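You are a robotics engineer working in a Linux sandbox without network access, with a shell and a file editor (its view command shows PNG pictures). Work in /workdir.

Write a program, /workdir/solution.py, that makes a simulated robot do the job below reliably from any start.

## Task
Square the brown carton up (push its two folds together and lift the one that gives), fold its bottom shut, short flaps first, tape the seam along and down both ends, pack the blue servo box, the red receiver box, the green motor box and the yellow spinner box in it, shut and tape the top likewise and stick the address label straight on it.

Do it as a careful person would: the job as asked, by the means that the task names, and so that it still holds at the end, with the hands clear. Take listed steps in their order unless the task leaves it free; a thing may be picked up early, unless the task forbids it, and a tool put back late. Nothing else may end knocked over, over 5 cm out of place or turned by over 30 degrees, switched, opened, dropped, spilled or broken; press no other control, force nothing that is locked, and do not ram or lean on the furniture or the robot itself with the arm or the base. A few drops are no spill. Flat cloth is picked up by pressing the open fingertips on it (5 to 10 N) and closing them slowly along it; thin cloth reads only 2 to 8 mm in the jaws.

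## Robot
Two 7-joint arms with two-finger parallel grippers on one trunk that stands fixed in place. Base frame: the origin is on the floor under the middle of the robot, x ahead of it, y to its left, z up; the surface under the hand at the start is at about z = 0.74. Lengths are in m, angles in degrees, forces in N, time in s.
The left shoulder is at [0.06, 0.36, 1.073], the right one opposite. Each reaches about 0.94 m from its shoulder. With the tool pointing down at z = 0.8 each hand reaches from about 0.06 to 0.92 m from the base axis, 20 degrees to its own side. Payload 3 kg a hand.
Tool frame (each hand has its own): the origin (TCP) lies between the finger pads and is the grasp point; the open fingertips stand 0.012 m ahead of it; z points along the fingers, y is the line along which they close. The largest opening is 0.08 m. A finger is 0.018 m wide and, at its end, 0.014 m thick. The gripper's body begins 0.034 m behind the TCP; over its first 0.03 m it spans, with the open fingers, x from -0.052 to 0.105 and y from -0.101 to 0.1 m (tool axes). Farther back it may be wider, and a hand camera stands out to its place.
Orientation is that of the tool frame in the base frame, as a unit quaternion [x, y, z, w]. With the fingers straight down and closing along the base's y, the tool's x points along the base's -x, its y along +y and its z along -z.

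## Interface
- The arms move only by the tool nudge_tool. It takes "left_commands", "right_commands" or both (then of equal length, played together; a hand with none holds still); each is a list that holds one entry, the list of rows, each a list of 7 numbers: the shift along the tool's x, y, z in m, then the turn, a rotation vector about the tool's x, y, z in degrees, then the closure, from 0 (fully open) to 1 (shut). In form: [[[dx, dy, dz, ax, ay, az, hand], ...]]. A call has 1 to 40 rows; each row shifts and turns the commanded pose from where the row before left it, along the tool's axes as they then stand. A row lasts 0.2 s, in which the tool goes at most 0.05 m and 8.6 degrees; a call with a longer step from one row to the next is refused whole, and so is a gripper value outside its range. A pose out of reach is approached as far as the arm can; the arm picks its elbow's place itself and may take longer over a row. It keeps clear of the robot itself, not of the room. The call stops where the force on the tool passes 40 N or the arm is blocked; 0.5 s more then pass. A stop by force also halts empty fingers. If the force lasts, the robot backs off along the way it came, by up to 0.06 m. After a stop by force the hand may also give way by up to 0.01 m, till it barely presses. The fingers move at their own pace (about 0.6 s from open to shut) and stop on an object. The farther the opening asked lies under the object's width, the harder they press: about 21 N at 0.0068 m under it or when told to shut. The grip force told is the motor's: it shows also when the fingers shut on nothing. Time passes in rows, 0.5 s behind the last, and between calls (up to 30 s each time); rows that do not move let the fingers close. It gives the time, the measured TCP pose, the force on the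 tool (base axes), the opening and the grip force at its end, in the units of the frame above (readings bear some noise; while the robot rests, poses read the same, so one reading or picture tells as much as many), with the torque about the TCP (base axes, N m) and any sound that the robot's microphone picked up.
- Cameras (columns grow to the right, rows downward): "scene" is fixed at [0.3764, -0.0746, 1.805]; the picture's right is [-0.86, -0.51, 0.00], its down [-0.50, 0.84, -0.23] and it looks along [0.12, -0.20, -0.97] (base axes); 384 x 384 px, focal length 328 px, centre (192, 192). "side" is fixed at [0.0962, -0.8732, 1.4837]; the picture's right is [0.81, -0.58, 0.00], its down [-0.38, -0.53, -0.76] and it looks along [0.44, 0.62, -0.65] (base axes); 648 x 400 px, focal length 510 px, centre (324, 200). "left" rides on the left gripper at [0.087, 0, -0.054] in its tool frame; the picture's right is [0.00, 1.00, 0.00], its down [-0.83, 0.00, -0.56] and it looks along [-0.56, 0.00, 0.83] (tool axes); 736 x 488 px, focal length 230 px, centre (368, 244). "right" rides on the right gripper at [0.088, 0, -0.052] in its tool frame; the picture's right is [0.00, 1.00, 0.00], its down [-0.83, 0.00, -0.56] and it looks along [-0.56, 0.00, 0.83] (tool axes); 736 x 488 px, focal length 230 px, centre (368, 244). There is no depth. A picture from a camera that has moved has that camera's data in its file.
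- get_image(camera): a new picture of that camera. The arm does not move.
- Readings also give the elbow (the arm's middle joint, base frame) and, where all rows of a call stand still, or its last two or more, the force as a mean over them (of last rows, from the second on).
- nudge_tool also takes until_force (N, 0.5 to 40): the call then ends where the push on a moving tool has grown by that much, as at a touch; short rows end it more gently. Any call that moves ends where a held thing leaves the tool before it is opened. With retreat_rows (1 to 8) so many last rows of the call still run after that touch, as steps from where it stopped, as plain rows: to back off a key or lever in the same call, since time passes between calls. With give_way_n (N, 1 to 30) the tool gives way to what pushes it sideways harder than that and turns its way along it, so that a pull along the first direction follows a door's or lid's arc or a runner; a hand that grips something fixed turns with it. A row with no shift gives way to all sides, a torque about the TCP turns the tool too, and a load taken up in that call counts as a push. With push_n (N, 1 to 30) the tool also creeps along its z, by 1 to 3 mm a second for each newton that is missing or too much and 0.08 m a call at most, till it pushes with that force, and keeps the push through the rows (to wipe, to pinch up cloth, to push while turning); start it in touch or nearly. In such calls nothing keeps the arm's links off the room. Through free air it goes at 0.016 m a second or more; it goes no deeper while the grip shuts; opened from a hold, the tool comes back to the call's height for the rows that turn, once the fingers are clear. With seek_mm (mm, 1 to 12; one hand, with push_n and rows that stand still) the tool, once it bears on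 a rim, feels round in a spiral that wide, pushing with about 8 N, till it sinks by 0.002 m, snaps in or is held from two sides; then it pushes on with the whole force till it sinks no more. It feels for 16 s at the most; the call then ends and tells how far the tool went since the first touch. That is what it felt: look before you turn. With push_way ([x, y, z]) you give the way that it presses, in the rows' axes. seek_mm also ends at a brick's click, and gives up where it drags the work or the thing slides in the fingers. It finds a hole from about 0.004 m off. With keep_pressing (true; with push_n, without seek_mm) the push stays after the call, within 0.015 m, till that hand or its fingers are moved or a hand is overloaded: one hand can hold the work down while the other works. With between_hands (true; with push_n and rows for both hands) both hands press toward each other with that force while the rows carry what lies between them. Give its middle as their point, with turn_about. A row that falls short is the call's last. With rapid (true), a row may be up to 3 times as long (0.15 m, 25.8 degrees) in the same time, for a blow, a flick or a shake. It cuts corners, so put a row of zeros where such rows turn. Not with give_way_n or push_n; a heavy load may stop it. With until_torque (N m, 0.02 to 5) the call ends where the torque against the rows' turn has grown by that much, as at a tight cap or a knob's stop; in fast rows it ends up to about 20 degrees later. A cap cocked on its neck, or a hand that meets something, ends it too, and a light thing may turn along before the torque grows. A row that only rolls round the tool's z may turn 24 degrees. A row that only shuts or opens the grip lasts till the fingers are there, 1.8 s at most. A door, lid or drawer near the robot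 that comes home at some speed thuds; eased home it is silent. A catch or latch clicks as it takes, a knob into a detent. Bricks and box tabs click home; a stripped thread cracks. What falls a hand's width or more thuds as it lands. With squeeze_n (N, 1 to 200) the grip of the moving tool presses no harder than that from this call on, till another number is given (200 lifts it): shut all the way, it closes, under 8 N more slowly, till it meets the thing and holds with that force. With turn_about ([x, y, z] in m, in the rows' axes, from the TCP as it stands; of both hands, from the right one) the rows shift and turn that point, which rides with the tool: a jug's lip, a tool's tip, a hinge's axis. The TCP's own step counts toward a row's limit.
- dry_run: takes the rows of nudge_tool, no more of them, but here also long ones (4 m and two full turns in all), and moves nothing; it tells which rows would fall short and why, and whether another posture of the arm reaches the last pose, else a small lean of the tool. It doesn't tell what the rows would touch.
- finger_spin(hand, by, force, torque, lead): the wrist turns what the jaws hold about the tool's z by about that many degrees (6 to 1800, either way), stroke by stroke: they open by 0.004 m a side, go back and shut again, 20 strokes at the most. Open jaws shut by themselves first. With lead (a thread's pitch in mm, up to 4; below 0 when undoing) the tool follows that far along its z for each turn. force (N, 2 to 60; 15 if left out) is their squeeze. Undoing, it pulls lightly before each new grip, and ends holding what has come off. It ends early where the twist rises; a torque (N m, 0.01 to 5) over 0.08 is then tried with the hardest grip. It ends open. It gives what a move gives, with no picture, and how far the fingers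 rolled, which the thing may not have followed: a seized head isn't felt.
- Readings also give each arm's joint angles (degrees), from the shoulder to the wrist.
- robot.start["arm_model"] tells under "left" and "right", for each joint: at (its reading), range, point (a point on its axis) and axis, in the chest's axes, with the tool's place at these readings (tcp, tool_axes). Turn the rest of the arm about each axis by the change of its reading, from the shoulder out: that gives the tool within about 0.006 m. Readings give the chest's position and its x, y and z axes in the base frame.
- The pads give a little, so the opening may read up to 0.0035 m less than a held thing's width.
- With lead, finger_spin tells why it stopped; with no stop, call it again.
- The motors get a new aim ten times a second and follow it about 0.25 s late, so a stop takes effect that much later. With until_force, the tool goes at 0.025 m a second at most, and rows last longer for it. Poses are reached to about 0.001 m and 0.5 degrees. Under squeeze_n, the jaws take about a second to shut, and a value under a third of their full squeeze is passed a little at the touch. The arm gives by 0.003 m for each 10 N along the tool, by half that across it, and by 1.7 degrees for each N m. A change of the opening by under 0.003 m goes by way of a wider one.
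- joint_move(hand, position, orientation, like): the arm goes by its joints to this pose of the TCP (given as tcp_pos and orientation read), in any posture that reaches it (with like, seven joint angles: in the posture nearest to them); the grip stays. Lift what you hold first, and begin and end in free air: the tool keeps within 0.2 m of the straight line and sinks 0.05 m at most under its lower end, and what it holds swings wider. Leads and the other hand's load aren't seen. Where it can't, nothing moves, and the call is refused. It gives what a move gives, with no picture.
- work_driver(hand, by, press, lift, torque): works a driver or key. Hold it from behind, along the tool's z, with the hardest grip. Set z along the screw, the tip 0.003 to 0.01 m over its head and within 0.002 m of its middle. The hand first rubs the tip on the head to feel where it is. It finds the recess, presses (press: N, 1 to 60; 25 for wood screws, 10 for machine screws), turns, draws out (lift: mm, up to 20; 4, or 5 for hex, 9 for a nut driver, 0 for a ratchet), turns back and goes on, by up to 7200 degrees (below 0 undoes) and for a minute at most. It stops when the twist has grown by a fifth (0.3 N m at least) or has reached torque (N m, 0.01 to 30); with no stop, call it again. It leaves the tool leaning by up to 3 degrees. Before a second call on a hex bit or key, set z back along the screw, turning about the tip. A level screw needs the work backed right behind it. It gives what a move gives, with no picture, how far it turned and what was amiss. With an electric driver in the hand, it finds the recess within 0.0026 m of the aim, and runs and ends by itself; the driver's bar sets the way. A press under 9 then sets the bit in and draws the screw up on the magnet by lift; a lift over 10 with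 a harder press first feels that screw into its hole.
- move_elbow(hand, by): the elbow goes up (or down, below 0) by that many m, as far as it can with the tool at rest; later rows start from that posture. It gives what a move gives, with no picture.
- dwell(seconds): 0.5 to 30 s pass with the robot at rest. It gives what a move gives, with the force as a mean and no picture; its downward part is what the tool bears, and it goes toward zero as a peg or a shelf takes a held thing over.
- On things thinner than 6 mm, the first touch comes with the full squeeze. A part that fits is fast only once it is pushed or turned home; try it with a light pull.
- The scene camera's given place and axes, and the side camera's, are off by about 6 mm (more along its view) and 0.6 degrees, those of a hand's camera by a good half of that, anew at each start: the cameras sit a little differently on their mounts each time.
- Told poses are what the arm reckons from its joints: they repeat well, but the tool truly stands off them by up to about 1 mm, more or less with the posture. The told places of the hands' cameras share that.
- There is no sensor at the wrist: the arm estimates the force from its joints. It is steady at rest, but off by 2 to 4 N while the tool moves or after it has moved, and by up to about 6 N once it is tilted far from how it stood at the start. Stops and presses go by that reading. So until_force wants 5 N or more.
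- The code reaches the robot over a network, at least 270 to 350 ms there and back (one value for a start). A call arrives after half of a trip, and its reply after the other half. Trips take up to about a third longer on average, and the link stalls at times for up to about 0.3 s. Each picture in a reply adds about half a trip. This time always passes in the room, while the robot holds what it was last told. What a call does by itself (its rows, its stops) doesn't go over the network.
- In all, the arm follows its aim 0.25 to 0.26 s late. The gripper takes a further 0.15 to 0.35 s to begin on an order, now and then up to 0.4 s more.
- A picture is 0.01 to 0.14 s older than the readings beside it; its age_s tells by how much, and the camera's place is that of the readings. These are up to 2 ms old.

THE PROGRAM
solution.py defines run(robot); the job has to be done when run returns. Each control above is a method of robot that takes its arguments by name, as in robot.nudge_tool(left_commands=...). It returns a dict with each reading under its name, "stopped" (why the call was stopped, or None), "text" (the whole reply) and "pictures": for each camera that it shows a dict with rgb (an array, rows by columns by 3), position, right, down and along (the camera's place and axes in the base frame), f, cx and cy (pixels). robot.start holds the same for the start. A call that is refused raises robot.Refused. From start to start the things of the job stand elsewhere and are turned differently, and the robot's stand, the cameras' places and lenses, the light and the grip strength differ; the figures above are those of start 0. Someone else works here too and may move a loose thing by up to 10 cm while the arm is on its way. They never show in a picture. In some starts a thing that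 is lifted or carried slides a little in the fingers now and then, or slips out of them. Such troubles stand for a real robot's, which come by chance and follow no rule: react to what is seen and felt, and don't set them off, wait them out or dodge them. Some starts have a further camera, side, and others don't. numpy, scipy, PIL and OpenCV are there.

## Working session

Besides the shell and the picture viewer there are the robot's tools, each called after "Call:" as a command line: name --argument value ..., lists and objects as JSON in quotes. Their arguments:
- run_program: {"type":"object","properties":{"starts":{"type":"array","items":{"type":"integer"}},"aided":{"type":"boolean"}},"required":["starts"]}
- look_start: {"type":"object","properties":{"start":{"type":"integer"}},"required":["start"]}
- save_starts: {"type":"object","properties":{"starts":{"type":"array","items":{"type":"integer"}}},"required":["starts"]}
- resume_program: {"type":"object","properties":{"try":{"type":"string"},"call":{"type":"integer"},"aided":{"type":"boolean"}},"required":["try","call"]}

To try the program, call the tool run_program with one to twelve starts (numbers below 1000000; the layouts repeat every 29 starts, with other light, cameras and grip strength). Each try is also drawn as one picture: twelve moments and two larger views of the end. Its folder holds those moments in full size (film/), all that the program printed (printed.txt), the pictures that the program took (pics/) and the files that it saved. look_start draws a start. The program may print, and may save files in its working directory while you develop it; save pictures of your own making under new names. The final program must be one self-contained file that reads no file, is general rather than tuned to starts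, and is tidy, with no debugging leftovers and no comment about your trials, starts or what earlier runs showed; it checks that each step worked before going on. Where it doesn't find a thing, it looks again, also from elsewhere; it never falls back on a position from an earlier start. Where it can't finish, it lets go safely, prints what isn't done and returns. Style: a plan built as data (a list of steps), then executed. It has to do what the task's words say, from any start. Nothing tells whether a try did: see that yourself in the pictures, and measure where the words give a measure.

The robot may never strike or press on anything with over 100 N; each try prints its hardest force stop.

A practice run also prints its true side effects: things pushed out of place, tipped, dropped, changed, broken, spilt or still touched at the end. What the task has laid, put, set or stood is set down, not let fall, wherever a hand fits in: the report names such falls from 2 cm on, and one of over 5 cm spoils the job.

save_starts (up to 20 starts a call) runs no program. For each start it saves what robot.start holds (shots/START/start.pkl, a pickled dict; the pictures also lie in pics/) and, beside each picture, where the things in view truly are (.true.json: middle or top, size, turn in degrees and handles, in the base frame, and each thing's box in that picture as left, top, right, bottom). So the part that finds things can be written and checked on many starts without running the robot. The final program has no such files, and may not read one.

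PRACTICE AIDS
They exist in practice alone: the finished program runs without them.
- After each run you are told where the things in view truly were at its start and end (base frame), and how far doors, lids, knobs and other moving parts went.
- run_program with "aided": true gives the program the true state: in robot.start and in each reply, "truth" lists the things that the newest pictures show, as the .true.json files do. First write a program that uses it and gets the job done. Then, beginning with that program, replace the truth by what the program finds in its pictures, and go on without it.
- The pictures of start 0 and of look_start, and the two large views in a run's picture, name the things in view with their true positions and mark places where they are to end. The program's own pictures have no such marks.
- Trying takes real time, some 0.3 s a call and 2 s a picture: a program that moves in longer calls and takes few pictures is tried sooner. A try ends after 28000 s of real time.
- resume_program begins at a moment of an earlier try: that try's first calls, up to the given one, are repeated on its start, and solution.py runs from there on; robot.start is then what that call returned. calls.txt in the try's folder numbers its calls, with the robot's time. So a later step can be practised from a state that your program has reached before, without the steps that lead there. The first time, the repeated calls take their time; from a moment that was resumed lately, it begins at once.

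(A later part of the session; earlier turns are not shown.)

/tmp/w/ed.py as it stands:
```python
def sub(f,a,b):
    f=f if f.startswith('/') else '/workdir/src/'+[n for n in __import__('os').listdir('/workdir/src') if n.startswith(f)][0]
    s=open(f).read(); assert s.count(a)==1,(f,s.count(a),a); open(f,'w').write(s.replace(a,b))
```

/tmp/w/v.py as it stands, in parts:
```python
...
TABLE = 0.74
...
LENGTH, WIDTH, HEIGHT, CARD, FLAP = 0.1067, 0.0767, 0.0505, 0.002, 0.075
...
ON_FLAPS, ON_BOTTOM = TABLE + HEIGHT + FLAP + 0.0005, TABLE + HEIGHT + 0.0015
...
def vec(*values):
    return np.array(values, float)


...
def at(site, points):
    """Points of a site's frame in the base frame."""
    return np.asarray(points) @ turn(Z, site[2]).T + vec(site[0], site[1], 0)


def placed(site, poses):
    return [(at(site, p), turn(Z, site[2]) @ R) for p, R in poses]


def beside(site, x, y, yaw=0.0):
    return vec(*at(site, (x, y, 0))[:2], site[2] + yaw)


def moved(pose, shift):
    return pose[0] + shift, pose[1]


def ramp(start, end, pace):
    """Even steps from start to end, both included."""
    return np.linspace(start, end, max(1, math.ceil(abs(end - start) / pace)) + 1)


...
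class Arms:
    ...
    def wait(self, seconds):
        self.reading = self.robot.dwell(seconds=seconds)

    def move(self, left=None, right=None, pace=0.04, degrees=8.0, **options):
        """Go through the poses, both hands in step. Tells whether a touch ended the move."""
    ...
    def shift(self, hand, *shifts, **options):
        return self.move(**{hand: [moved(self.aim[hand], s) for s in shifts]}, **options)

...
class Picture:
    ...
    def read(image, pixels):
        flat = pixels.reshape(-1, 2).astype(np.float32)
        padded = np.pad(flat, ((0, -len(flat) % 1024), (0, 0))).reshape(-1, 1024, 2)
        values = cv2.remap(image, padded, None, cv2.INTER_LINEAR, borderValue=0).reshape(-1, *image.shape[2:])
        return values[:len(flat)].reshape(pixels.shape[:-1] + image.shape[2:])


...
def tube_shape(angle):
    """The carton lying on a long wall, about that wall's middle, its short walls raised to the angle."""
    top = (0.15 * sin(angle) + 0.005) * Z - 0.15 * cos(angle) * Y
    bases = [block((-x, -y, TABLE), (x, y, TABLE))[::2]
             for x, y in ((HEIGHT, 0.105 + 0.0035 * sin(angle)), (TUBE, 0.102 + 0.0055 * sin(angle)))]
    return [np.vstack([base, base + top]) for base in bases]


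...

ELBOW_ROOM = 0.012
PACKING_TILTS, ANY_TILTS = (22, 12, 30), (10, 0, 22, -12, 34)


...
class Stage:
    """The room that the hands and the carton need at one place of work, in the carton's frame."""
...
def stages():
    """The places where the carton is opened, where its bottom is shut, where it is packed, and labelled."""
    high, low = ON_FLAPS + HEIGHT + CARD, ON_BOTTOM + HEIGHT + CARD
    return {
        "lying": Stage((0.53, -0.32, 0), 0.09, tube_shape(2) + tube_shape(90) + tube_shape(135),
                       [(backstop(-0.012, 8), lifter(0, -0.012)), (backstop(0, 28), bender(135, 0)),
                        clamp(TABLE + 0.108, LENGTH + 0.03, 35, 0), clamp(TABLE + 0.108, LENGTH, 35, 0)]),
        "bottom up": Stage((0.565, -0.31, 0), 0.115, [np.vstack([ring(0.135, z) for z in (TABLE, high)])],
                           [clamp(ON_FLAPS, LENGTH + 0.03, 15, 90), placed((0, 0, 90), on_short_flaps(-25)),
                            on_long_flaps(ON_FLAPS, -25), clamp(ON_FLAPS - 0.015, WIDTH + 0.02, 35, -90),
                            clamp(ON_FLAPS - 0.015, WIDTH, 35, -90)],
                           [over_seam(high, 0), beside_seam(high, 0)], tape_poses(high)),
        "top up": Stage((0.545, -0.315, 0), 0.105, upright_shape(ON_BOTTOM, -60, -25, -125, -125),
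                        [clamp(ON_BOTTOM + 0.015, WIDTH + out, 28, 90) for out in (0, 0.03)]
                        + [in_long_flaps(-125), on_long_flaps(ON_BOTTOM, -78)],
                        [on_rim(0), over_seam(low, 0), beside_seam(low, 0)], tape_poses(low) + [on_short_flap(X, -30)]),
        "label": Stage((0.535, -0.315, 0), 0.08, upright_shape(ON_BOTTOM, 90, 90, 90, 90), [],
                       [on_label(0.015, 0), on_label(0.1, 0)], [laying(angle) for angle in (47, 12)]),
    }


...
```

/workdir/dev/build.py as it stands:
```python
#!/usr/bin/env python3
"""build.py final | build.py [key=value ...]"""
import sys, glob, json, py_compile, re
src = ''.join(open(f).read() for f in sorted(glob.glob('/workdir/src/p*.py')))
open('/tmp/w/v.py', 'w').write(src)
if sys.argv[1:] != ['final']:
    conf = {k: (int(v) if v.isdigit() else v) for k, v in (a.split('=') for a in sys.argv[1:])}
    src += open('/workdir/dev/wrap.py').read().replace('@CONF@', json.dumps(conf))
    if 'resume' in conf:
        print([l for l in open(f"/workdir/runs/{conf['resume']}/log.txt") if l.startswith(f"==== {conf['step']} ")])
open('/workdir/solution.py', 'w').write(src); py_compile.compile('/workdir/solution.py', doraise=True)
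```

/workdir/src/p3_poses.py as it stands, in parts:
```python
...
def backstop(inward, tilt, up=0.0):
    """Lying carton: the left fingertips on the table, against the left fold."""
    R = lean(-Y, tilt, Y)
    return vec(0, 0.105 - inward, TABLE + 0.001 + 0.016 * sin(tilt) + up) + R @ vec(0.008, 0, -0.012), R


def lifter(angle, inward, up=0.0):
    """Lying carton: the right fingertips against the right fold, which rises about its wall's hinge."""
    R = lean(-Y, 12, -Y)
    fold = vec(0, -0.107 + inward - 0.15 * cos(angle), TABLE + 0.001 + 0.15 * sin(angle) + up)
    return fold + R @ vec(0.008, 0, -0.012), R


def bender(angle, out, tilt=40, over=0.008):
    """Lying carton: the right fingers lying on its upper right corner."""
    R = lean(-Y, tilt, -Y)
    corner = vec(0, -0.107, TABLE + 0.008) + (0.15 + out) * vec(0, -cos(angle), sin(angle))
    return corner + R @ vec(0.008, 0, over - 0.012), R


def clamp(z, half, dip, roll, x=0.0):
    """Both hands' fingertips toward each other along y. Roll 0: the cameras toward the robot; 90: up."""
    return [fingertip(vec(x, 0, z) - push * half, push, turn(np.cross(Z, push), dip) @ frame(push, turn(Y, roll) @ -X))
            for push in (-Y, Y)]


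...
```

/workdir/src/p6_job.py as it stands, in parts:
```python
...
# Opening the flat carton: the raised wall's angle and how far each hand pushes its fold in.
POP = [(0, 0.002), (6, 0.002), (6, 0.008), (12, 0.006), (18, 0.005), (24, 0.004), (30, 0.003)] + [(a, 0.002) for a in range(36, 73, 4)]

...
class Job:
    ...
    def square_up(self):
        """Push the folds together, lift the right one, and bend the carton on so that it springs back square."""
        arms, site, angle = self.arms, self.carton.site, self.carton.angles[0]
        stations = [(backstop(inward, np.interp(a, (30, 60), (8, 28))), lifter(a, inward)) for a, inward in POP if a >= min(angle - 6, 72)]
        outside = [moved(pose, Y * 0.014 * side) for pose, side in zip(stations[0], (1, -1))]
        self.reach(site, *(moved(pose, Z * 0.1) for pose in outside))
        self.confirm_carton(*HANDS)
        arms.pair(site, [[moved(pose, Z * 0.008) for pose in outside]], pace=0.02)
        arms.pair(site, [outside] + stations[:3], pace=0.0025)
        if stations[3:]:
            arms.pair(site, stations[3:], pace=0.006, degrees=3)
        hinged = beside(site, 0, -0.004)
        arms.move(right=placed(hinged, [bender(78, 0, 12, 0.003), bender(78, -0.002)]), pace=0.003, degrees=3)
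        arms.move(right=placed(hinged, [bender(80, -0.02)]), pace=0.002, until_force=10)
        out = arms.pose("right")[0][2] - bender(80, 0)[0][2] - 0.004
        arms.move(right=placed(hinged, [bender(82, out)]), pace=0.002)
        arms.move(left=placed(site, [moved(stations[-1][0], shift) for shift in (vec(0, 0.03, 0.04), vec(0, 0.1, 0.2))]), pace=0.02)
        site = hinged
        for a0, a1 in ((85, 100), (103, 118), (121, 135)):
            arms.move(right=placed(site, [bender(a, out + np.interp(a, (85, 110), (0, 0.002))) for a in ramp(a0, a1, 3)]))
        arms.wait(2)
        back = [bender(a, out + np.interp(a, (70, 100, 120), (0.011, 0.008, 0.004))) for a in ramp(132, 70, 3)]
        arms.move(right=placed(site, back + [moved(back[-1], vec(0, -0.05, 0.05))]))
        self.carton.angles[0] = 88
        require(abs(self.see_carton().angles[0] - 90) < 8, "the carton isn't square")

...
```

Call:
resume_program --try "050_start10" --call 24 --aided true

```text
start 10: the program ran to its end; ended at 106 s after 18 calls; force stops 0; side effects: none; picture: runs/052_start10/film.png
truly, at the start (base frame, m): brown carton middle [0.538, -0.269, 0.742], turned -90.0 degrees; blue servo box middle [0.733, -0.023, 0.754], turned -156.0 degrees; brown carton inside top [0.494, -0.269, 0.818], turned -90.0 degrees; red receiver box middle [0.469, -0.076, 0.752], turned -161.0 degrees; green motor box middle [0.393, -0.022, 0.76], turned -1.0 degrees; yellow spinner box middle [0.595, -0.012, 0.758], turned 171.0 degrees; address label middle [0.743, -0.144, 0.815], turned -90.0 degrees; brown carton back bottom flap middle [0.449, -0.419, 0.751], turned to 0.0 degrees (shut 90.0, open 0.0); brown carton back wall middle [0.538, -0.419, 0.751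], turned to 178.0 degrees (shut 90.0, open 0.0); brown carton back top flap middle [0.627, -0.419, 0.751], turned to 0.0 degrees (shut 90.0, open 0.0); grey sock middle [0.705, 0.126, 0.771], its own corners (two of the hem, then the upper outer ends) [[0.659, 0.146, 0.743], [0.695, 0.106, 0.754], [0.713, 0.134, 0.741], [0.73, 0.181, 0.742]], the middle of its top edge [0.713, 0.139, 0.83], 22% lying open; red tape gun middle [0.582, -0.66, 0.769], turned 10.0 degrees; grey sock middle [0.561, 0.13, 0.769], its own corners (two of the hem, then the upper outer ends) [[0.535, 0.095, 0.745], [0.59, 0.147, 0.749], [0.548, 0.166, 0.75], [0.593, 0.171, 0.75]], the middle of its top edge [0.559, 0.091, 0.775], 21% lying open; brown carton front bottom flap middle [0.449, -0.269, 0.742], turned to 0.0 degrees (shut 90.0, open 0.0); brown carton left bottom flap middle [0.453, -0.239, 0.748], turned to 0.0 degrees (shut 90.0, open 0.0); brown carton left wall middle [0.538, -0.239, 0.748], turned to 2.0 degrees (shut 90.0, open 0.0)
truly, at the end (base frame, m): brown carton middle [0.508, -0.259, 0.742], turned -99.0 degrees; blue servo box middle [0.733, -0.023, 0.754], turned -156.0 degrees; brown carton inside top [0.464, -0.252, 0.818], turned -99.0 degrees; red receiver box middle [0.469, -0.076, 0.752], turned -161.0 degrees; green motor box middle [0.393, -0.022, 0.76], turned -1.0 degrees; yellow spinner box middle [0.595, -0.012, 0.758], turned 171.0 degrees; address label middle [0.743, -0.144, 0.815], turned -90.0 degrees; brown carton back top flap middle [0.576, -0.396, 0.829], turned to 0.0 degrees (shut 90.0, open 0.0); brown carton back wall middle [0.489, -0.382, 0.829], turned to 146.3 degrees (shut 90.0, open 0.0); brown carton left bottom flap middle [0.431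, -0.203, 0.787], turned to 0.0 degrees (shut 90.0, open 0.0); brown carton right top flap middle [0.566, -0.439, 0.784], turned to -0.0 degrees (shut 90.0, open 0.0); brown carton left wall middle [0.515, -0.216, 0.787], turned to 33.7 degrees (shut 90.0, open 0.0); brown carton back bottom flap middle [0.401, -0.368, 0.829], turned to 0.0 degrees (shut 90.0, open 0.0); brown carton right wall middle [0.482, -0.426, 0.784], turned to 33.7 degrees (shut 90.0, open 0.0); brown carton left top flap middle [0.599, -0.229, 0.787], turned to 0.0 degrees (shut 90.0, open 0.0); brown carton right bottom flap middle [0.398, -0.412, 0.784], turned to -0.0 degrees (shut 90.0, open 0.0)
truly, parts that move: brown carton back bottom flap turns from 90 (shut) to 0 (open) degrees: 0 at the start, 0 to 0 on the way, 0 at the end; brown carton back wall turns from 90 (shut) to 0 (open) degrees: 178 at the start, 96.7 to 178 on the way, 146.3 at the end; brown carton back top flap turns from 90 (shut) to 0 (open) degrees: 0 at the start, 0 to 0 on the way, 0 at the end; brown carton front bottom flap turns from 90 (shut) to 0 (open) degrees: 0 at the start, 0 to 0.1 on the way, 0.1 at the end; brown carton left bottom flap turns from 90 (shut) to 0 (open) degrees: 0 at the start, 0 to 0 on the way, 0 at the end; brown carton left wall turns from 90 (shut) to 0 (open) degrees: 2 at the start, 2 to 83.4 on the way, 33.7 at the end; brown carton left top flap turns from 90 (shut) to 0 (open) degrees: 0 at the start, 0 to 0 on the way, 0 at the end; brown carton front top flap turns from 90 (shut) to 0 (open) degrees: 0.1 at the start, 0.1 to 0.2 on the way, 0.2 at the end
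While trying to square the carton up: the carton isn't square
FAILED at 3 call 42
```

```bash
cd /workdir; dev/lg 052 3 | cut -c1-230; grep -n "bend\|135" dev/e*.py | head -30
```

```text
==== 3 square the carton up after call 24 cpu 0
[25] square_up:1204 t60 |L 521,-173,854 F-2,-0,2 w0.0 |R 459,-569,854 F-0,-1,2 w0.0 ## add[743,-144,815 y-90 t0] blu[733,-23,754 y-156 t0] C[502,-298,742 y-99 t0] Bb=0 Bt=0 Bw=178 Fb=0 Ft=0 Lb=0 Lt=0 Lw=2 gre[393,-22,760 y-1 t0] r
[27] get_i confirm_carton:1113 ## Rb=0 Rt=-0 Rw=2 
[28] square_up:1206 t63 |L 521,-173,762 F-2,0,1 w0.0 |R 459,-570,762 F-1,2,-0 w0.0
[29] square_up:1207 t67 |L 522,-184,754 F-1,21,6 w0.0 |R 460,-556,770 F-4,-18,0 w0.0 ## C[504,-298,742 y-99 t0] Bw=172 Lw=8 Rw=8 
[30] square_up:1209 t75 |L 520,-183,755 F-3,2,-0 w0.0 |R 477,-454,897 F-0,-2,1 w0.0 ## C[502,-301,746 y-99 t2] Bw=104 Lw=76 Rw=76 
[31] square_up:1211 t79 |R 480,-444,900 F-0,-1,1 w0.0 ## C[502,-302,745 y-99 t2] Bw=101 Lw=79 Rw=79 
[32] square_up:1212 t80 |R 479,-442,900 F-2,-2,1 w0.0 STOP stopped in row 3 (right hand): the force on the tool changed by as much as was asked; the commanded pose now lies on the row's line, as far along as the tool got ## Bw=100
[33] square_up:1214 t82 |R 481,-432,902 F-2,-6,14 w0.0 ## Bw=97 Lw=83 Rw=83 
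[34] square_up:1215 t86 |L 534,-85,954 F-3,-1,1 w0.0 ## C[508,-259,742 y-99 t0] Bw=146 Lw=34 Rw=34 
[35] square_up:1218 t88 |R 487,-386,897 F-1,-0,1 w0.0
[36] square_up:1218 t90 |R 493,-344,883 F-1,-0,0 w0.0
[37] square_up:1218 t92 |R 498,-310,858 F-1,-0,1 w0.0
[38] dwell square_up:1219 t95 |L 534,-85,954 F-4,-1,0 w0.0 |R 498,-310,858 F-1,0,0 w0.0
[39] square_up:1221 t100 |R 468,-513,949 F-0,0,-0 w0.0
[40] see_carton:1102 t104 |L 456,-190,1030 F-1,-0,1 w80.0 |R 545,-412,1030 F0,2,-0 w79.6
   SEEK 508,-260 y-8.8 a34 q0.76
   SEE err 0.4,-0.5 y0.2 angles 34 true 34 at 508,-259 y-9.0
   peak 22 sites 
dev/e6.py:17:    for a0,a1 in ((108,120),(120,135),(135,148)):
dev/e8.py:26:    both(b,[press(p,0.04) for p in range(135,59,-5)]+[press(60,0.04,up=0.1)])
```

```bash
cd /workdir; ls dev; for f in dev/e4.py dev/e5.py dev/e6.py; do echo "--- $f"; cat $f | cut -c1-220; done
```

```text
build.py
e1.py
e10.py
e11.py
e12.py
e13.py
e14.py
e15.py
e16.py
e17.py
e18.py
e19.py
e2.py
e20.py
e21.py
e22.py
e23.py
e24.py
e25.py
e3.py
e4.py
e5.py
e6.py
e7.py
e8.py
e8b.py
e9.py
lay.py
lg
lib.py
map.py
mk.sh
mock.py
mont.py
pic.py
wrap.py
--- dev/e4.py

def run(robot):
    b = Bot(robot)
    M=turn(Z,10); roller=vec(0.582,-0.66,0.769)+M@vec(0.1415,-0.0505,0)
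    p,R=gun_tool(roller,M)
    RL=frame(-Z,x=Y)
    b.path(right=[(p+Z*0.1,R,0.3)],left=[(vec(0.5,-0.18,0.85),RL,1)])
    rest(b,hands=['right'])
    b.path(right=[(p,R,0.3)],step=0.02)
    b.path(right=[(p,R,1)]); b.look('right'); tell(b,'',b.truth,1)
    b.path(right=[(p+Z*0.03,R,1)],step=0.005); rest(b,hands=['right']); tell(b,'',None,1)
    b.path(right=[(p+Z*0.15,R,1)],step=0.02); rest(b,hands=['right']); b.look('right'); tell(b,'',b.truth,1)
    t=-X
    r0=vec(0.64,-0.40,0.7525+0.012)
    b.path(right=[gun_tool(r0+Z*0.1,gun_axes(t,70)),gun_tool(r0+Z*0.02,gun_axes(t,70))],step=0.02,deg=4); rest(b,hands=['right'])
    b.path(left=[view([0.55,-0.17,0.88],[0.58,-0.40,0.82],X)])
    b.look('left'); tell(b,'',b.truth,1); b.look('side'); tell(b,'',b.truth,1)
    print(thing(b.truth,'red tape gun'))
--- dev/e5.py

def run(robot):
    b = Bot(robot); t=-X
    b.path(left=[(vec(0.45,0.15,1.0),DOWN)])
    def g(r,al,**k):
        b.path(right=[gun_tool(r,gun_axes(t,al))],tag=f'({al})',**k)
    for y,z,al,d in [(-0.239,0.7495,70,0.005),(-0.48,0.7525,35,0.007),(-0.38,0.7525,122,0.009)]:
        r0=vec(0.58,y,z+0.012)
        g(r0+Z*0.03,al); g(r0-Z*d,al,step=0.004); b.last=robot.dwell(seconds=1.0)
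        g(r0-Z*d+t*0.085,al,step=0.004); g(r0+Z*0.04+t*0.085,al,step=0.004)
        b.look('side')
    g(vec(0.6,-0.5,0.9),90); b.look('side')
--- dev/e6.py

def run(robot):
    b = Bot(robot); tell(b)
    R0=frame(-Z, x=-Y)
    def fin(C,lean,over=0.008):
        R=turn(X,-lean)@R0
        return C+R@vec(0.008,0,-0.012+over),R
    c=thing(b.last['truth'],'brown carton')
    B=vec(0.538,c['centre'][1]-0.105,TABLE+0.006)
    def C(th,dr=0.0):
        a=math.radians(th); return B+(0.15+dr)*vec(0,-math.cos(a),math.sin(a))+vec(0,-0.002,0.002)
    b.path(right=[fin(C(106),12,0.003),fin(C(106),30,0.008)],step=0.004,deg=3); tell(b)
    b.path(right=[fin(C(108,-0.003),30)],step=0.002); tell(b)
    pl,Rl=b.cmd['left']
    b.path(left=[(pl+vec(0,0.03,0.06),Rl),(vec(0.5,0.1,1.0),Rl)],step=0.02); tell(b)
    b.look('side')
    for a0,a1 in ((108,120),(120,135),(135,148)):
        b.path(right=[fin(C(t,-0.003),30) for t in np.linspace(a0,a1,6)[1:]],tag=str(a1)); tell(b)
    b.look('side')
    b.path(right=[fin(C(t,-0.001),30) for t in np.linspace(148,120,12)[1:]],tag='back'); tell(b)
    b.path(right=[fin(C(t,0.003),30) for t in np.linspace(120,100,10)[1:]],tag='back'); tell(b)
    b.path(right=[fin(C(t,0.006),30) for t in np.linspace(100,70,10)[1:]],tag='back'); tell(b)
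    b.go('right',b.cmd['right'][0]+vec(0,-0.05,0.05))
    b.look('side'); tell(b,'',b.truth)
```

View /workdir/runs/052_start10/film.png

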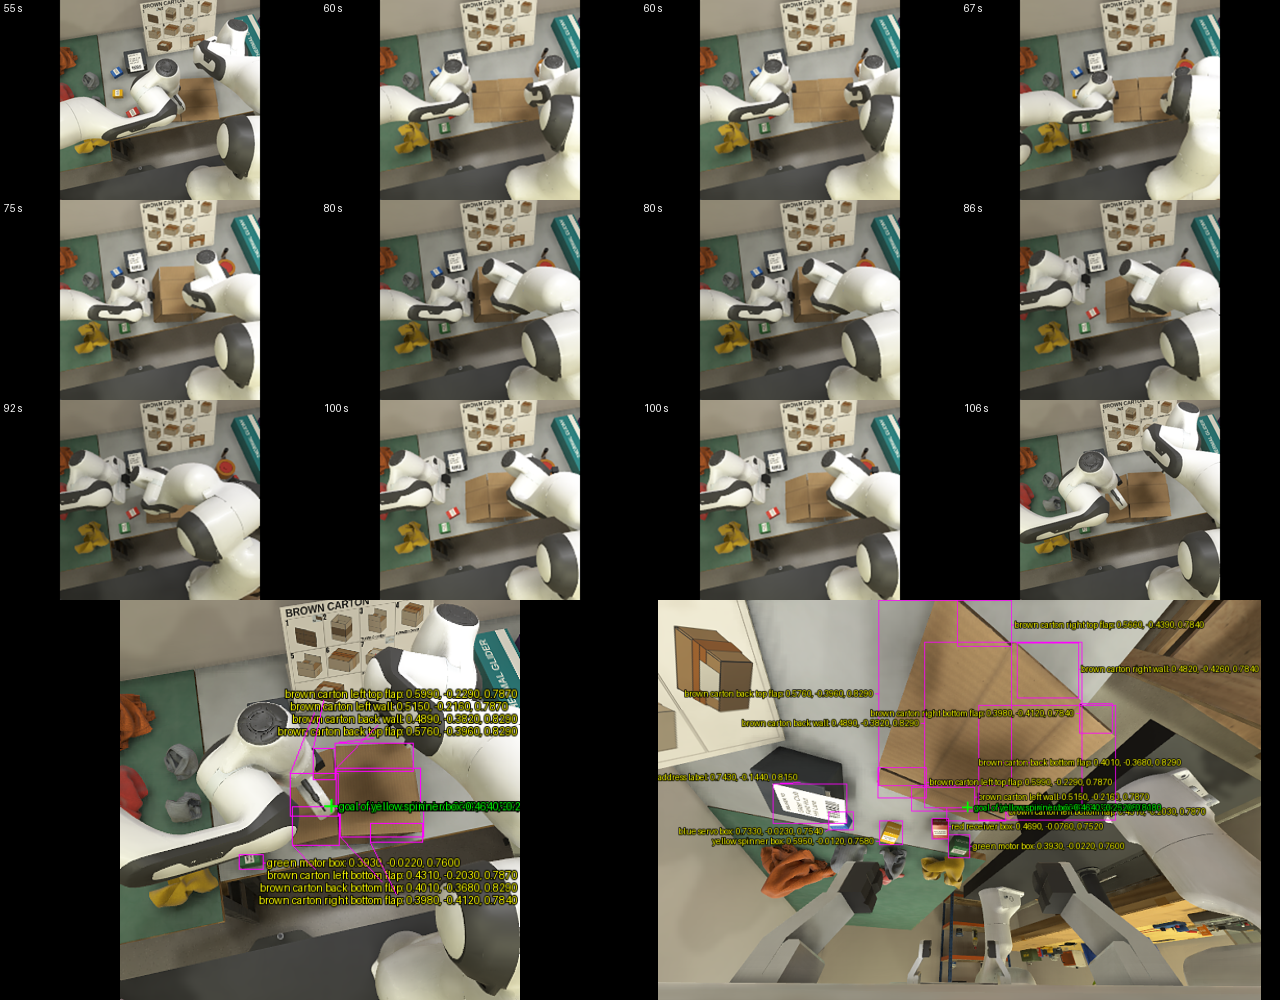

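```bash
cd /workdir; for f in dev/e1.py dev/e2.py dev/e3.py; do echo "--- $f"; cat $f | cut -c1-220; done; grep -ln "def fin\|backstop" dev/e*.py; for d in runs/00*; do echo $d $(grep -c "fin(C" $d/solution.py); done
```

```text
--- dev/e1.py

def run(robot):
    b = Bot(robot)
    b.path(right=[view([0.64,-0.66,0.93],[0.66,-0.66,0.74],Y)])
    b.look('right')
    b.path(right=[view([0.68,-0.53,0.90],[0.70,-0.65,0.76],X)])
    b.look('right')
    b.path(right=[view([0.60,-0.52,0.86],[0.63,-0.65,0.76],X)])
    b.look('right')
    b.path(right=[(vec(0.5,-0.5,1.0),DOWN)])
    b.path(right=[view([0.76,-0.47,0.96],[0.9,-0.47,0.86],Y)])
    b.look('right')
    b.path(right=[(vec(0.5,-0.5,1.0),DOWN)])
    b.path(left=[view([0.56,-0.144,0.88],[0.74,-0.144,0.8],Y)])
    b.look('left')
    b.path(left=[view([0.58,-0.08,0.88],[0.74,-0.144,0.8],vec(0.4,1,0))])
    b.look('left')
--- dev/e2.py

def run(robot):
    b = Bot(robot)
    RL = frame(-Z, x=Y); RR = turn(X,-12)@frame(-Z, x=-Y)
    fl = vec(0.538,-0.164,TABLE); fr = vec(0.538,-0.524,TABLE)
    def lf(d,t=8,up=0.0005):
        R=turn(X,-t)@RL
        return fl-Y*d+R@vec(0.008,0,-0.012)+Z*(0.016*math.sin(math.radians(t))+up),R
    def arc(a,d,up=0.0):
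        a=math.radians(a); return fr+Y*d+vec(0,0.15*(1-math.cos(a)),0.15*math.sin(a))+vec(0,-0.002,0.001+up)+RR@vec(0.008,0,-0.012),RR
    b.path(left=[lf(-0.012,up=0.12)], right=[arc(0,-0.012,0.12)+(1,)])
    b.path(left=[lf(-0.012,up=0.01)+(1,),lf(-0.012)], right=[arc(0,-0.012,0.01),arc(0,-0.012)],step=0.02)
    b.path(left=[lf(0.002)], right=[arc(0,0.002)],step=0.003)
    b.path(right=[arc(6,0.002)],step=0.003); tell(b)
    for d in [0.004,0.006,0.008]:
        b.path(left=[lf(d)], right=[arc(6,d)],step=0.003); tell(b)
    b.path(left=[lf(0.006),lf(0.005),lf(0.004),lf(0.003)], right=[arc(12,0.006),arc(18,0.005),arc(24,0.004),arc(30,0.003)],step=0.005)
    tell(b)
    a0=30
    for a,t in [(45,10),(60,25),(75,28),(90,28)]:
        b.path(left=[lf(0.002,t)],right=[arc(a0,0.002)],tag='tilt')
        b.path(right=[arc(t,0.002) for t in np.linspace(a0,a,5)[1:]],tag=f'a{a}'); a0=a
        tell(b)
    b.look('side'); b.look('scene')
    b.path(right=[arc(t,0.002) for t in np.linspace(90,60,10)[1:]],tag=f'back'); tell(b)
    b.look('side')
--- dev/e3.py

def run(robot):
    b = Bot(robot); tell(b)
    p,R=b.cmd['right']
    for k in range(2):
        b.last=robot.dwell(seconds=30); tell(b)
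    b.go('right',p+vec(0,-0.02,0.004),step=0.002); tell(b)
    b.go('right',p+vec(0,-0.1,0.02),step=0.003); tell(b)
    b.last=robot.dwell(seconds=5); tell(b)
dev/e6.py
runs/003_start10 0
runs/004_start10 0
runs/005_start10 0
runs/006_start10 0
runs/007_start10 0
runs/008_start10 0
runs/009_start10 0
```

```bash
cd /workdir; grep -l "def fin(C" runs/*/solution.py; for d in $(grep -l "def fin(C" runs/*/solution.py); do echo $d; cut -c1-200 $(dirname $d)/printed.txt | head -50; done; grep -l "def lf(" runs/*/solution.py; d=$(grep -l "def lf(" runs/*/solution.py | tail -1); sed -n '/^def run/,$p' $d | cut -c1-200 | tail -12;  cut -c1-200 $(dirname $d)/printed.txt | tail -32
```

```text
runs/017_start10/solution.py
runs/017_start10/solution.py
   T : C[0.539, -0.305, 0.746] y-90 t0 Bb=0 Bt=0 Bw=74 Ft=0 Lb=0 Lt=0 Lw=106 Rb=-0 Rt=-0 Rw=106 
[1] t30 |R 539,-374,903 e1,1,3 F-2,0,8 w0.0
   T : C[0.539, -0.306, 0.742] y-90 t0 Bb=0 Bt=0 Bw=74 Ft=0 Lb=0 Lt=0 Lw=106 Rb=-0 Rt=-0 Rw=106 
[2] t32 |R 539,-369,900 e1,2,5 F-2,-0,11 w0.0
   T : C[0.539, -0.31, 0.743] y-90 t0 Bb=0 Bt=0 Bw=70 Ft=0 Lb=0 Lt=0 Lw=110 Rb=-0 Rt=-0 Rw=110 
[3] t37 |L 499,97,999 e-1,-3,-1 F-3,-2,-1 w0.0
   T : C[0.539, -0.311, 0.742] y-90 t0 Bb=0 Bt=0 Bw=70 Fb=0 Ft=0 Lb=0 Lw=110 Rb=-0 Rt=-0 Rw=110 
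[5]120 t39 |R 539,-340,886 e1,4,4 F-1,2,9 w0.0
   T : C[0.539, -0.311, 0.742] y-90 t0 Bb=0 Bt=0 Bw=58 Fb=0 Ft=0 Lb=0 Lw=122 Rb=-0 Rt=-0 Rw=122 
[6]135 t41 |R 539,-314,866 e1,-1,6 F-2,-8,16 w0.0
   T : C[0.54, -0.313, 0.742] y-90 t0 Bb=0 Bt=0 Bw=45 Fb=0 Ft=0 Lb=0 Lw=135 Rb=-0 Rt=-0 Rw=135 
[7]148 t42 |R 542,-308,866 e4,-16,33 F-0,1,9 w12.0 STOP stopped in row 3 (right hand): the force on the tool passed its limit at 47 N (the readings are from after the
   T : C[0.538, -0.307, 0.742] y-90 t0 Bb=0 Bt=0 Bw=45 Fb=0 Ft=0 Lt=0 Lw=135 Rb=-0 Rt=-0 Rw=135 
[9]back t44 |R 542,-307,866 e3,35,-19 F-2,1,5 w0.2 STOP stopped in row 2 (right hand): the force on the tool passed its limit at 40 N (the readings are from after the
   T : C[0.541, -0.306, 0.742] y-90 t0 Bb=0 Bt=0 Bw=45 Fb=0 Ft=0 Lt=0 Lw=135 Rb=-0 Rt=-0 Rw=135 
[10]back t47 |R 537,-391,906 e-1,-1,-0 F-1,2,0 w0.0
   T : C[0.538, -0.312, 0.742] y-90 t0 Bb=0 Bt=0 Bw=79 Fb=0 Ft=0 Lb=0 Lw=101 Rb=-0 Rt=-0 Rw=101 
[11]back t50 |R 538,-471,901 e-1,-1,-1 F-2,2,1 w0.0
   T : C[0.538, -0.312, 0.742] y-90 t0 Bb=0 Bt=0 Bw=92 Fb=0 Ft=0 Rb=-0 Rt=-0 Rw=88 
[12] t51 |R 537,-521,952 e-1,-0,0 F-1,2,-0 w0.0
   T : C[0.538, -0.312, 0.742] y-90 t0 Bb=0 Bt=0 Bw=92 Fb=0 Rb=-0 Rt=-0 Rw=88 
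runs/008_start10/solution.py
runs/009_start10/solution.py
    for d in [0.004,0.006,0.008]:
        b.path(left=[lf(d)], right=[arc(6,d)],step=0.003); tell(b)
    b.path(left=[lf(0.006),lf(0.005),lf(0.004),lf(0.003)], right=[arc(12,0.006),arc(18,0.005),arc(24,0.004),arc(30,0.003)],step=0.005)
    tell(b)
    a0=30
    for a,t in [(45,10),(60,25),(75,28),(90,28)]:
        b.path(left=[lf(0.002,t)],right=[arc(a0,0.002)],tag='tilt')
        b.path(right=[arc(t,0.002) for t in np.linspace(a0,a,5)[1:]],tag=f'a{a}'); a0=a
        tell(b)
    b.look('side'); b.look('scene')
    b.path(right=[arc(t,0.002) for t in np.linspace(90,60,10)[1:]],tag=f'back'); tell(b)
    b.look('side')
[1] t3 |L 538,-142,873 e0,0,0 F-1,-0,2 w80.0 |R 538,-544,874 e-0,-0,-0 F0,1,0 w0.0
[2] t6 |L 539,-142,754 e1,1,0 F-3,-1,1 w0.0 |R 537,-543,755 e-1,0,0 F0,1,1 w0.0
[3] t8 |L 539,-153,754 e1,3,0 F-3,7,2 w0.0 |R 537,-531,755 e-1,-2,0 F0,-6,-1 w0.0
[4] t10 |R 537,-531,770 e-1,-2,0 F-0,-3,-1 w0.0
   T : C[0.538, -0.269, 0.746] y-90 t2 Bb=0 Bt=0 Bw=178 Fb=0 Ft=0 Lb=0 Lt=0 Lw=2 
[5] t11 |L 539,-154,754 e1,4,0 F-5,13,4 w0.0 |R 537,-531,771 e-1,-4,1 F-0,-8,-1 w0.0
   T : C[0.539, -0.269, 0.746] y-90 t3 Bb=0 Bt=0 Bw=178 Fb=0 Ft=0 Lb=0 Lt=0 Lw=2 
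[6] t12 |L 539,-154,754 e1,6,0 F-4,15,4 w0.0 |R 536,-531,771 e-2,-7,1 F-1,-14,1 w0.0
   T : C[0.538, -0.269, 0.746] y-90 t3 Bb=0 Bt=0 Bw=178 Fb=0 Ft=0 Lb=0 Lt=0 Lw=2 
[7] t13 |L 540,-154,753 e2,8,-0 F-5,19,4 w0.0 |R 536,-531,771 e-2,-8,1 F0,-19,2 w0.0
   T : C[0.539, -0.269, 0.742] y-90 t0 Bb=0 Bt=0 Bw=172 Fb=0 Ft=0 Lb=0 Lt=0 Lw=8 
[8] t17 |L 540,-154,753 e2,3,-0 F-3,10,4 w0.0 |R 538,-511,830 e-1,-2,0 F-1,-6,1 w0.0
   T : C[0.54, -0.27, 0.742] y-90 t0 Bb=0 Bt=0 Bw=148 Fb=0 Ft=0 Lb=0 Lt=0 Lw=32 
[9]tilt t18 |L 539,-154,754 e1,2,-0 F-2,5,2 w0.0 |R 537,-511,830 e-1,-1,1 F-1,-5,1 w0.0
[10]a45 t20 |R 538,-487,861 e-0,-1,1 F0,-4,1 w0.0
   T : C[0.538, -0.272, 0.742] y-90 t0 Bb=0 Bt=0 Bw=132 Fb=0 Ft=0 Lb=0 Lt=0 Lw=48 
[11]tilt t21 |L 538,-153,755 e0,0,0 F-4,2,4 w0.0 |R 538,-487,861 e-0,-1,1 F-2,-4,1 w0.0
[12]a60 t23 |R 537,-455,885 e-1,-0,0 F0,-1,-0 w0.0
   T : C[0.538, -0.272, 0.745] y-90 t2 Bb=0 Bt=0 Bw=115 Fb=0 Ft=0 Lb=0 Lt=0 Lw=65 
[13]tilt t24 |L 538,-154,755 e0,-0,0 F-4,1,2 w0.0 |R 537,-455,885 e-1,-1,1 F-0,-2,2 w0.0
[14]a75 t25 |R 537,-419,899 e-1,-0,-1 F0,-2,-1 w0.0
   T : C[0.538, -0.273, 0.746] y-90 t2 Bb=0 Bt=0 Bw=100 Fb=0 Ft=0 Lb=0 Lt=0 Lw=80 
[15]tilt t26 |L 538,-154,755 e0,-0,0 F-4,-0,3 w0.0 |R 537,-419,899 e-1,-0,-0 F0,-1,-1 w0.0
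[16]a90 t28 |R 538,-379,905 e-1,0,0 F-1,-4,0 w0.0
   T : C[0.539, -0.305, 0.746] y-90 t0 Bb=0 Bt=0 Bw=74 Fb=0 Ft=0 Lb=0 Lt=0 Lw=106 
[19]back t32 |R 538,-458,899 e0,-4,14 F-6,-9,32 w0.0
   T : C[0.539, -0.299, 0.742] y-90 t0 Bb=0 Bt=0 Bw=109 Fb=0 Ft=0 Lb=0 Lt=0 Lw=71 
```

```bash
cd /tmp/w; cat > e.py <<'EOF'
from ed import sub
s=open('/workdir/src/p6_job.py').read()
a=s.index('        hinged = beside(site, 0, -0.004)'); b=s.index('        self.carton.angles[0] = 88')
s=s[:a]+'''        site = self.carton.site = beside(site, 0, -SQUARING_SHIFT)
        arms.move(right=placed(site, [bender(106, 0, 12, 0.003), bender(106, 0), bender(108, -0.003)]), pace=0.003, degrees=3)
        arms.shift("left", at((0, 0, site[2]), (0, 0.03, 0.06)), at((0, 0, site[2]), (0, 0.1, 0.2)), pace=0.02)
        arms.move(right=placed(site, [bender(a, -0.003) for a in ramp(110, 128, 2.5)]))
        arms.move(right=placed(site, [bender(a, -0.003) for a in ramp(129, 137, 1)]), until_force=10)
        arms.wait(2)
        back = [bender(a, np.interp(a, (70, 100, 130), (0.008, 0.005, 0))) for a in ramp(129, 70, 3)]
        arms.move(right=placed(site, back + [moved(back[-1], vec(0, -0.05, 0.05))]))
'''+s[b:]
s=s.replace('range(36, 73, 4)','range(34, 91, 4)')
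open('/workdir/src/p6_job.py','w').write(s)
sub('p3','def bender(angle, out, tilt=40,','def bender(angle, out, tilt=30,')
sub('p4','''ELBOW_ROOM = 0.012
''','''ELBOW_ROOM = 0.012
SQUARING_SHIFT = 0.036
''')
sub('p4','''        "lying": Stage((0.53, -0.32, 0), 0.09, tube_shape(2) + tube_shape(90) + tube_shape(135),
                       [(backstop(-0.012, 8), lifter(0, -0.012)), (backstop(0, 28), bender(135, 0)),
                        clamp(TABLE + 0.108, LENGTH + 0.03, 35, 0), clamp(TABLE + 0.108, LENGTH, 35, 0)]),''',
'''        "lying": Stage((0.53, -0.3, 0), 0.09, tube_shape(2) + [at(squared, piece) for piece in tube_shape(90) + tube_shape(135)],
                       [(backstop(-0.012, 8), lifter(0, -0.012)), (backstop(0, 28), lifter(90, 0))]
                       + [placed(squared, clamp(TABLE + 0.108, LENGTH + out, 35, 0)) for out in (0, 0.03)]),''')
sub('p4','''    high, low = ON_FLAPS + HEIGHT + CARD, ON_BOTTOM + HEIGHT + CARD
''','''    high, low, squared = ON_FLAPS + HEIGHT + CARD, ON_BOTTOM + HEIGHT + CARD, (0, -SQUARING_SHIFT - 0.005, 0)
''')
EOF
python3 e.py; cd /workdir; dev/build.py override=1 attempts=1 resume=050_start10 step=3
```

```text
['==== 3 square the carton up after call 24 cpu 14\n']
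```

Call:
resume_program --try "050_start10" --call 24 --aided true

```text
start 10: the program ran to its end; ended at 820 s after 270 calls; force stops 0; side effects: parcel label is still touched; picture: runs/053_start10/film.png
truly, at the start (base frame, m): brown carton middle [0.538, -0.269, 0.742], turned -90.0 degrees; blue servo box middle [0.733, -0.023, 0.754], turned -156.0 degrees; brown carton inside top [0.494, -0.269, 0.818], turned -90.0 degrees; red receiver box middle [0.469, -0.076, 0.752], turned -161.0 degrees; green motor box middle [0.393, -0.022, 0.76], turned -1.0 degrees; yellow spinner box middle [0.595, -0.012, 0.758], turned 171.0 degrees; address label middle [0.743, -0.144, 0.815], turned -90.0 degrees; brown carton back bottom flap middle [0.449, -0.419, 0.751], turned to 0.0 degrees (shut 90.0, open 0.0); brown carton back wall middle [0.538, -0.419, 0.751], turned to 178.0 degrees (shut 90.0, open 0.0); brown carton back top flap middle [0.627, -0.419, 0.751], turned to 0.0 degrees (shut 90.0, open 0.0); grey sock middle [0.705, 0.126, 0.771], its own corners (two of the hem, then the upper outer ends) [[0.659, 0.146, 0.743], [0.695, 0.106, 0.754], [0.713, 0.134, 0.741], [0.73, 0.181, 0.742]], the middle of its top edge [0.713, 0.139, 0.83], 22% lying open; red tape gun middle [0.582, -0.66, 0.769], turned 10.0 degrees; grey sock middle [0.561, 0.13, 0.769], its own corners (two of the hem, then the upper outer ends) [[0.535, 0.095, 0.745], [0.59, 0.147, 0.749], [0.548, 0.166, 0.75], [0.593, 0.171, 0.75]], the middle of its top edge [0.559, 0.091, 0.775], 21% lying open; brown carton front bottom flap middle [0.449, -0.269, 0.742], turned to 0.0 degrees (shut 90.0, open 0.0); brown carton left bottom flap middle [0.453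, -0.239, 0.748], turned to 0.0 degrees (shut 90.0, open 0.0); brown carton left wall middle [0.538, -0.239, 0.748], turned to 2.0 degrees (shut 90.0, open 0.0)
truly, at the end (base frame, m): brown carton middle [0.538, -0.247, 0.793], turned 6.0 degrees; blue servo box middle [0.545, -0.289, 0.758], turned 7.0 degrees; brown carton inside top [0.546, -0.323, 0.748], turned 6.0 degrees; red receiver box middle [0.553, -0.363, 0.755], turned -172.0 degrees; green motor box middle [0.546, -0.293, 0.792], turned -174.0 degrees; yellow spinner box middle [0.552, -0.352, 0.785], turned -173.0 degrees; address label middle [0.559, -0.351, 0.857], turned 96.0 degrees; brown carton right top flap middle [0.617, -0.317, 0.839], turned to 89.7 degrees (shut 90.0, open 0.0); brown carton back top flap middle [0.556, -0.361, 0.843], turned to 90.0 degrees (shut 90.0, open 0.0); brown carton right wall middle [0.655, -0.311, 0.792], turned to 87.8 degrees (shut 90.0, open 0.0); brown carton front top flap middle [0.542, -0.285, 0.843], turned to 89.9 degrees (shut 90.0, open 0.0); brown carton back wall middle [0.56, -0.399, 0.792], turned to 92.2 degrees (shut 90.0, open 0.0); brown carton left top flap middle [0.481, -0.33, 0.839], turned to 89.7 degrees (shut 90.0, open 0.0); brown carton back bottom flap middle [0.556, -0.361, 0.742], turned to 89.9 degrees (shut 90.0, open 0.0); brown carton front bottom flap middle [0.542, -0.285, 0.742], turned to 89.9 degrees (shut 90.0, open 0.0); brown carton left bottom flap middle [0.481, -0.329, 0.746], turned to 89.7 degrees (shut 90.0, open 0.0)
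truly, parts that move: brown carton back bottom flap turns from 90 (shut) to 0 (open) degrees: 0 at the start, 0 to 90.3 on the way, 89.9 at the end; brown carton back wall turns from 90 (shut) to 0 (open) degrees: 178 at the start, 45 to 178 on the way, 92.2 at the end; brown carton back top flap turns from 90 (shut) to 0 (open) degrees: 0 at the start, -119.3 to 90.3 on the way, 90 at the end; brown carton front bottom flap turns from 90 (shut) to 0 (open) degrees: 0 at the start, -0.2 to 90.3 on the way, 89.9 at the end; brown carton left bottom flap turns from 90 (shut) to 0 (open) degrees: 0 at the start, 0 to 151.5 on the way, 89.7 at the end; brown carton left wall turns from 90 (shut) to 0 (open) degrees: 2 at the start, 2 to 135 on the way, 87.8 at the end; brown carton left top flap turns from 90 (shut) to 0 (open) degrees: 0 at the start, -76.5 to 147.3 on the way, 89.7 at the end; brown carton front top flap turns from 90 (shut) to 0 (open) degrees: 0.1 at the start, -123.4 to 90.3 on the way, 89.9 at the end
While trying to stick the label on: left hand out of reach, approached as far as the arm can: row 17 (row 17: the arm would meet the other arm; short by 0.008 m and 1.0 degrees)
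FAILED at 19 call 294
```

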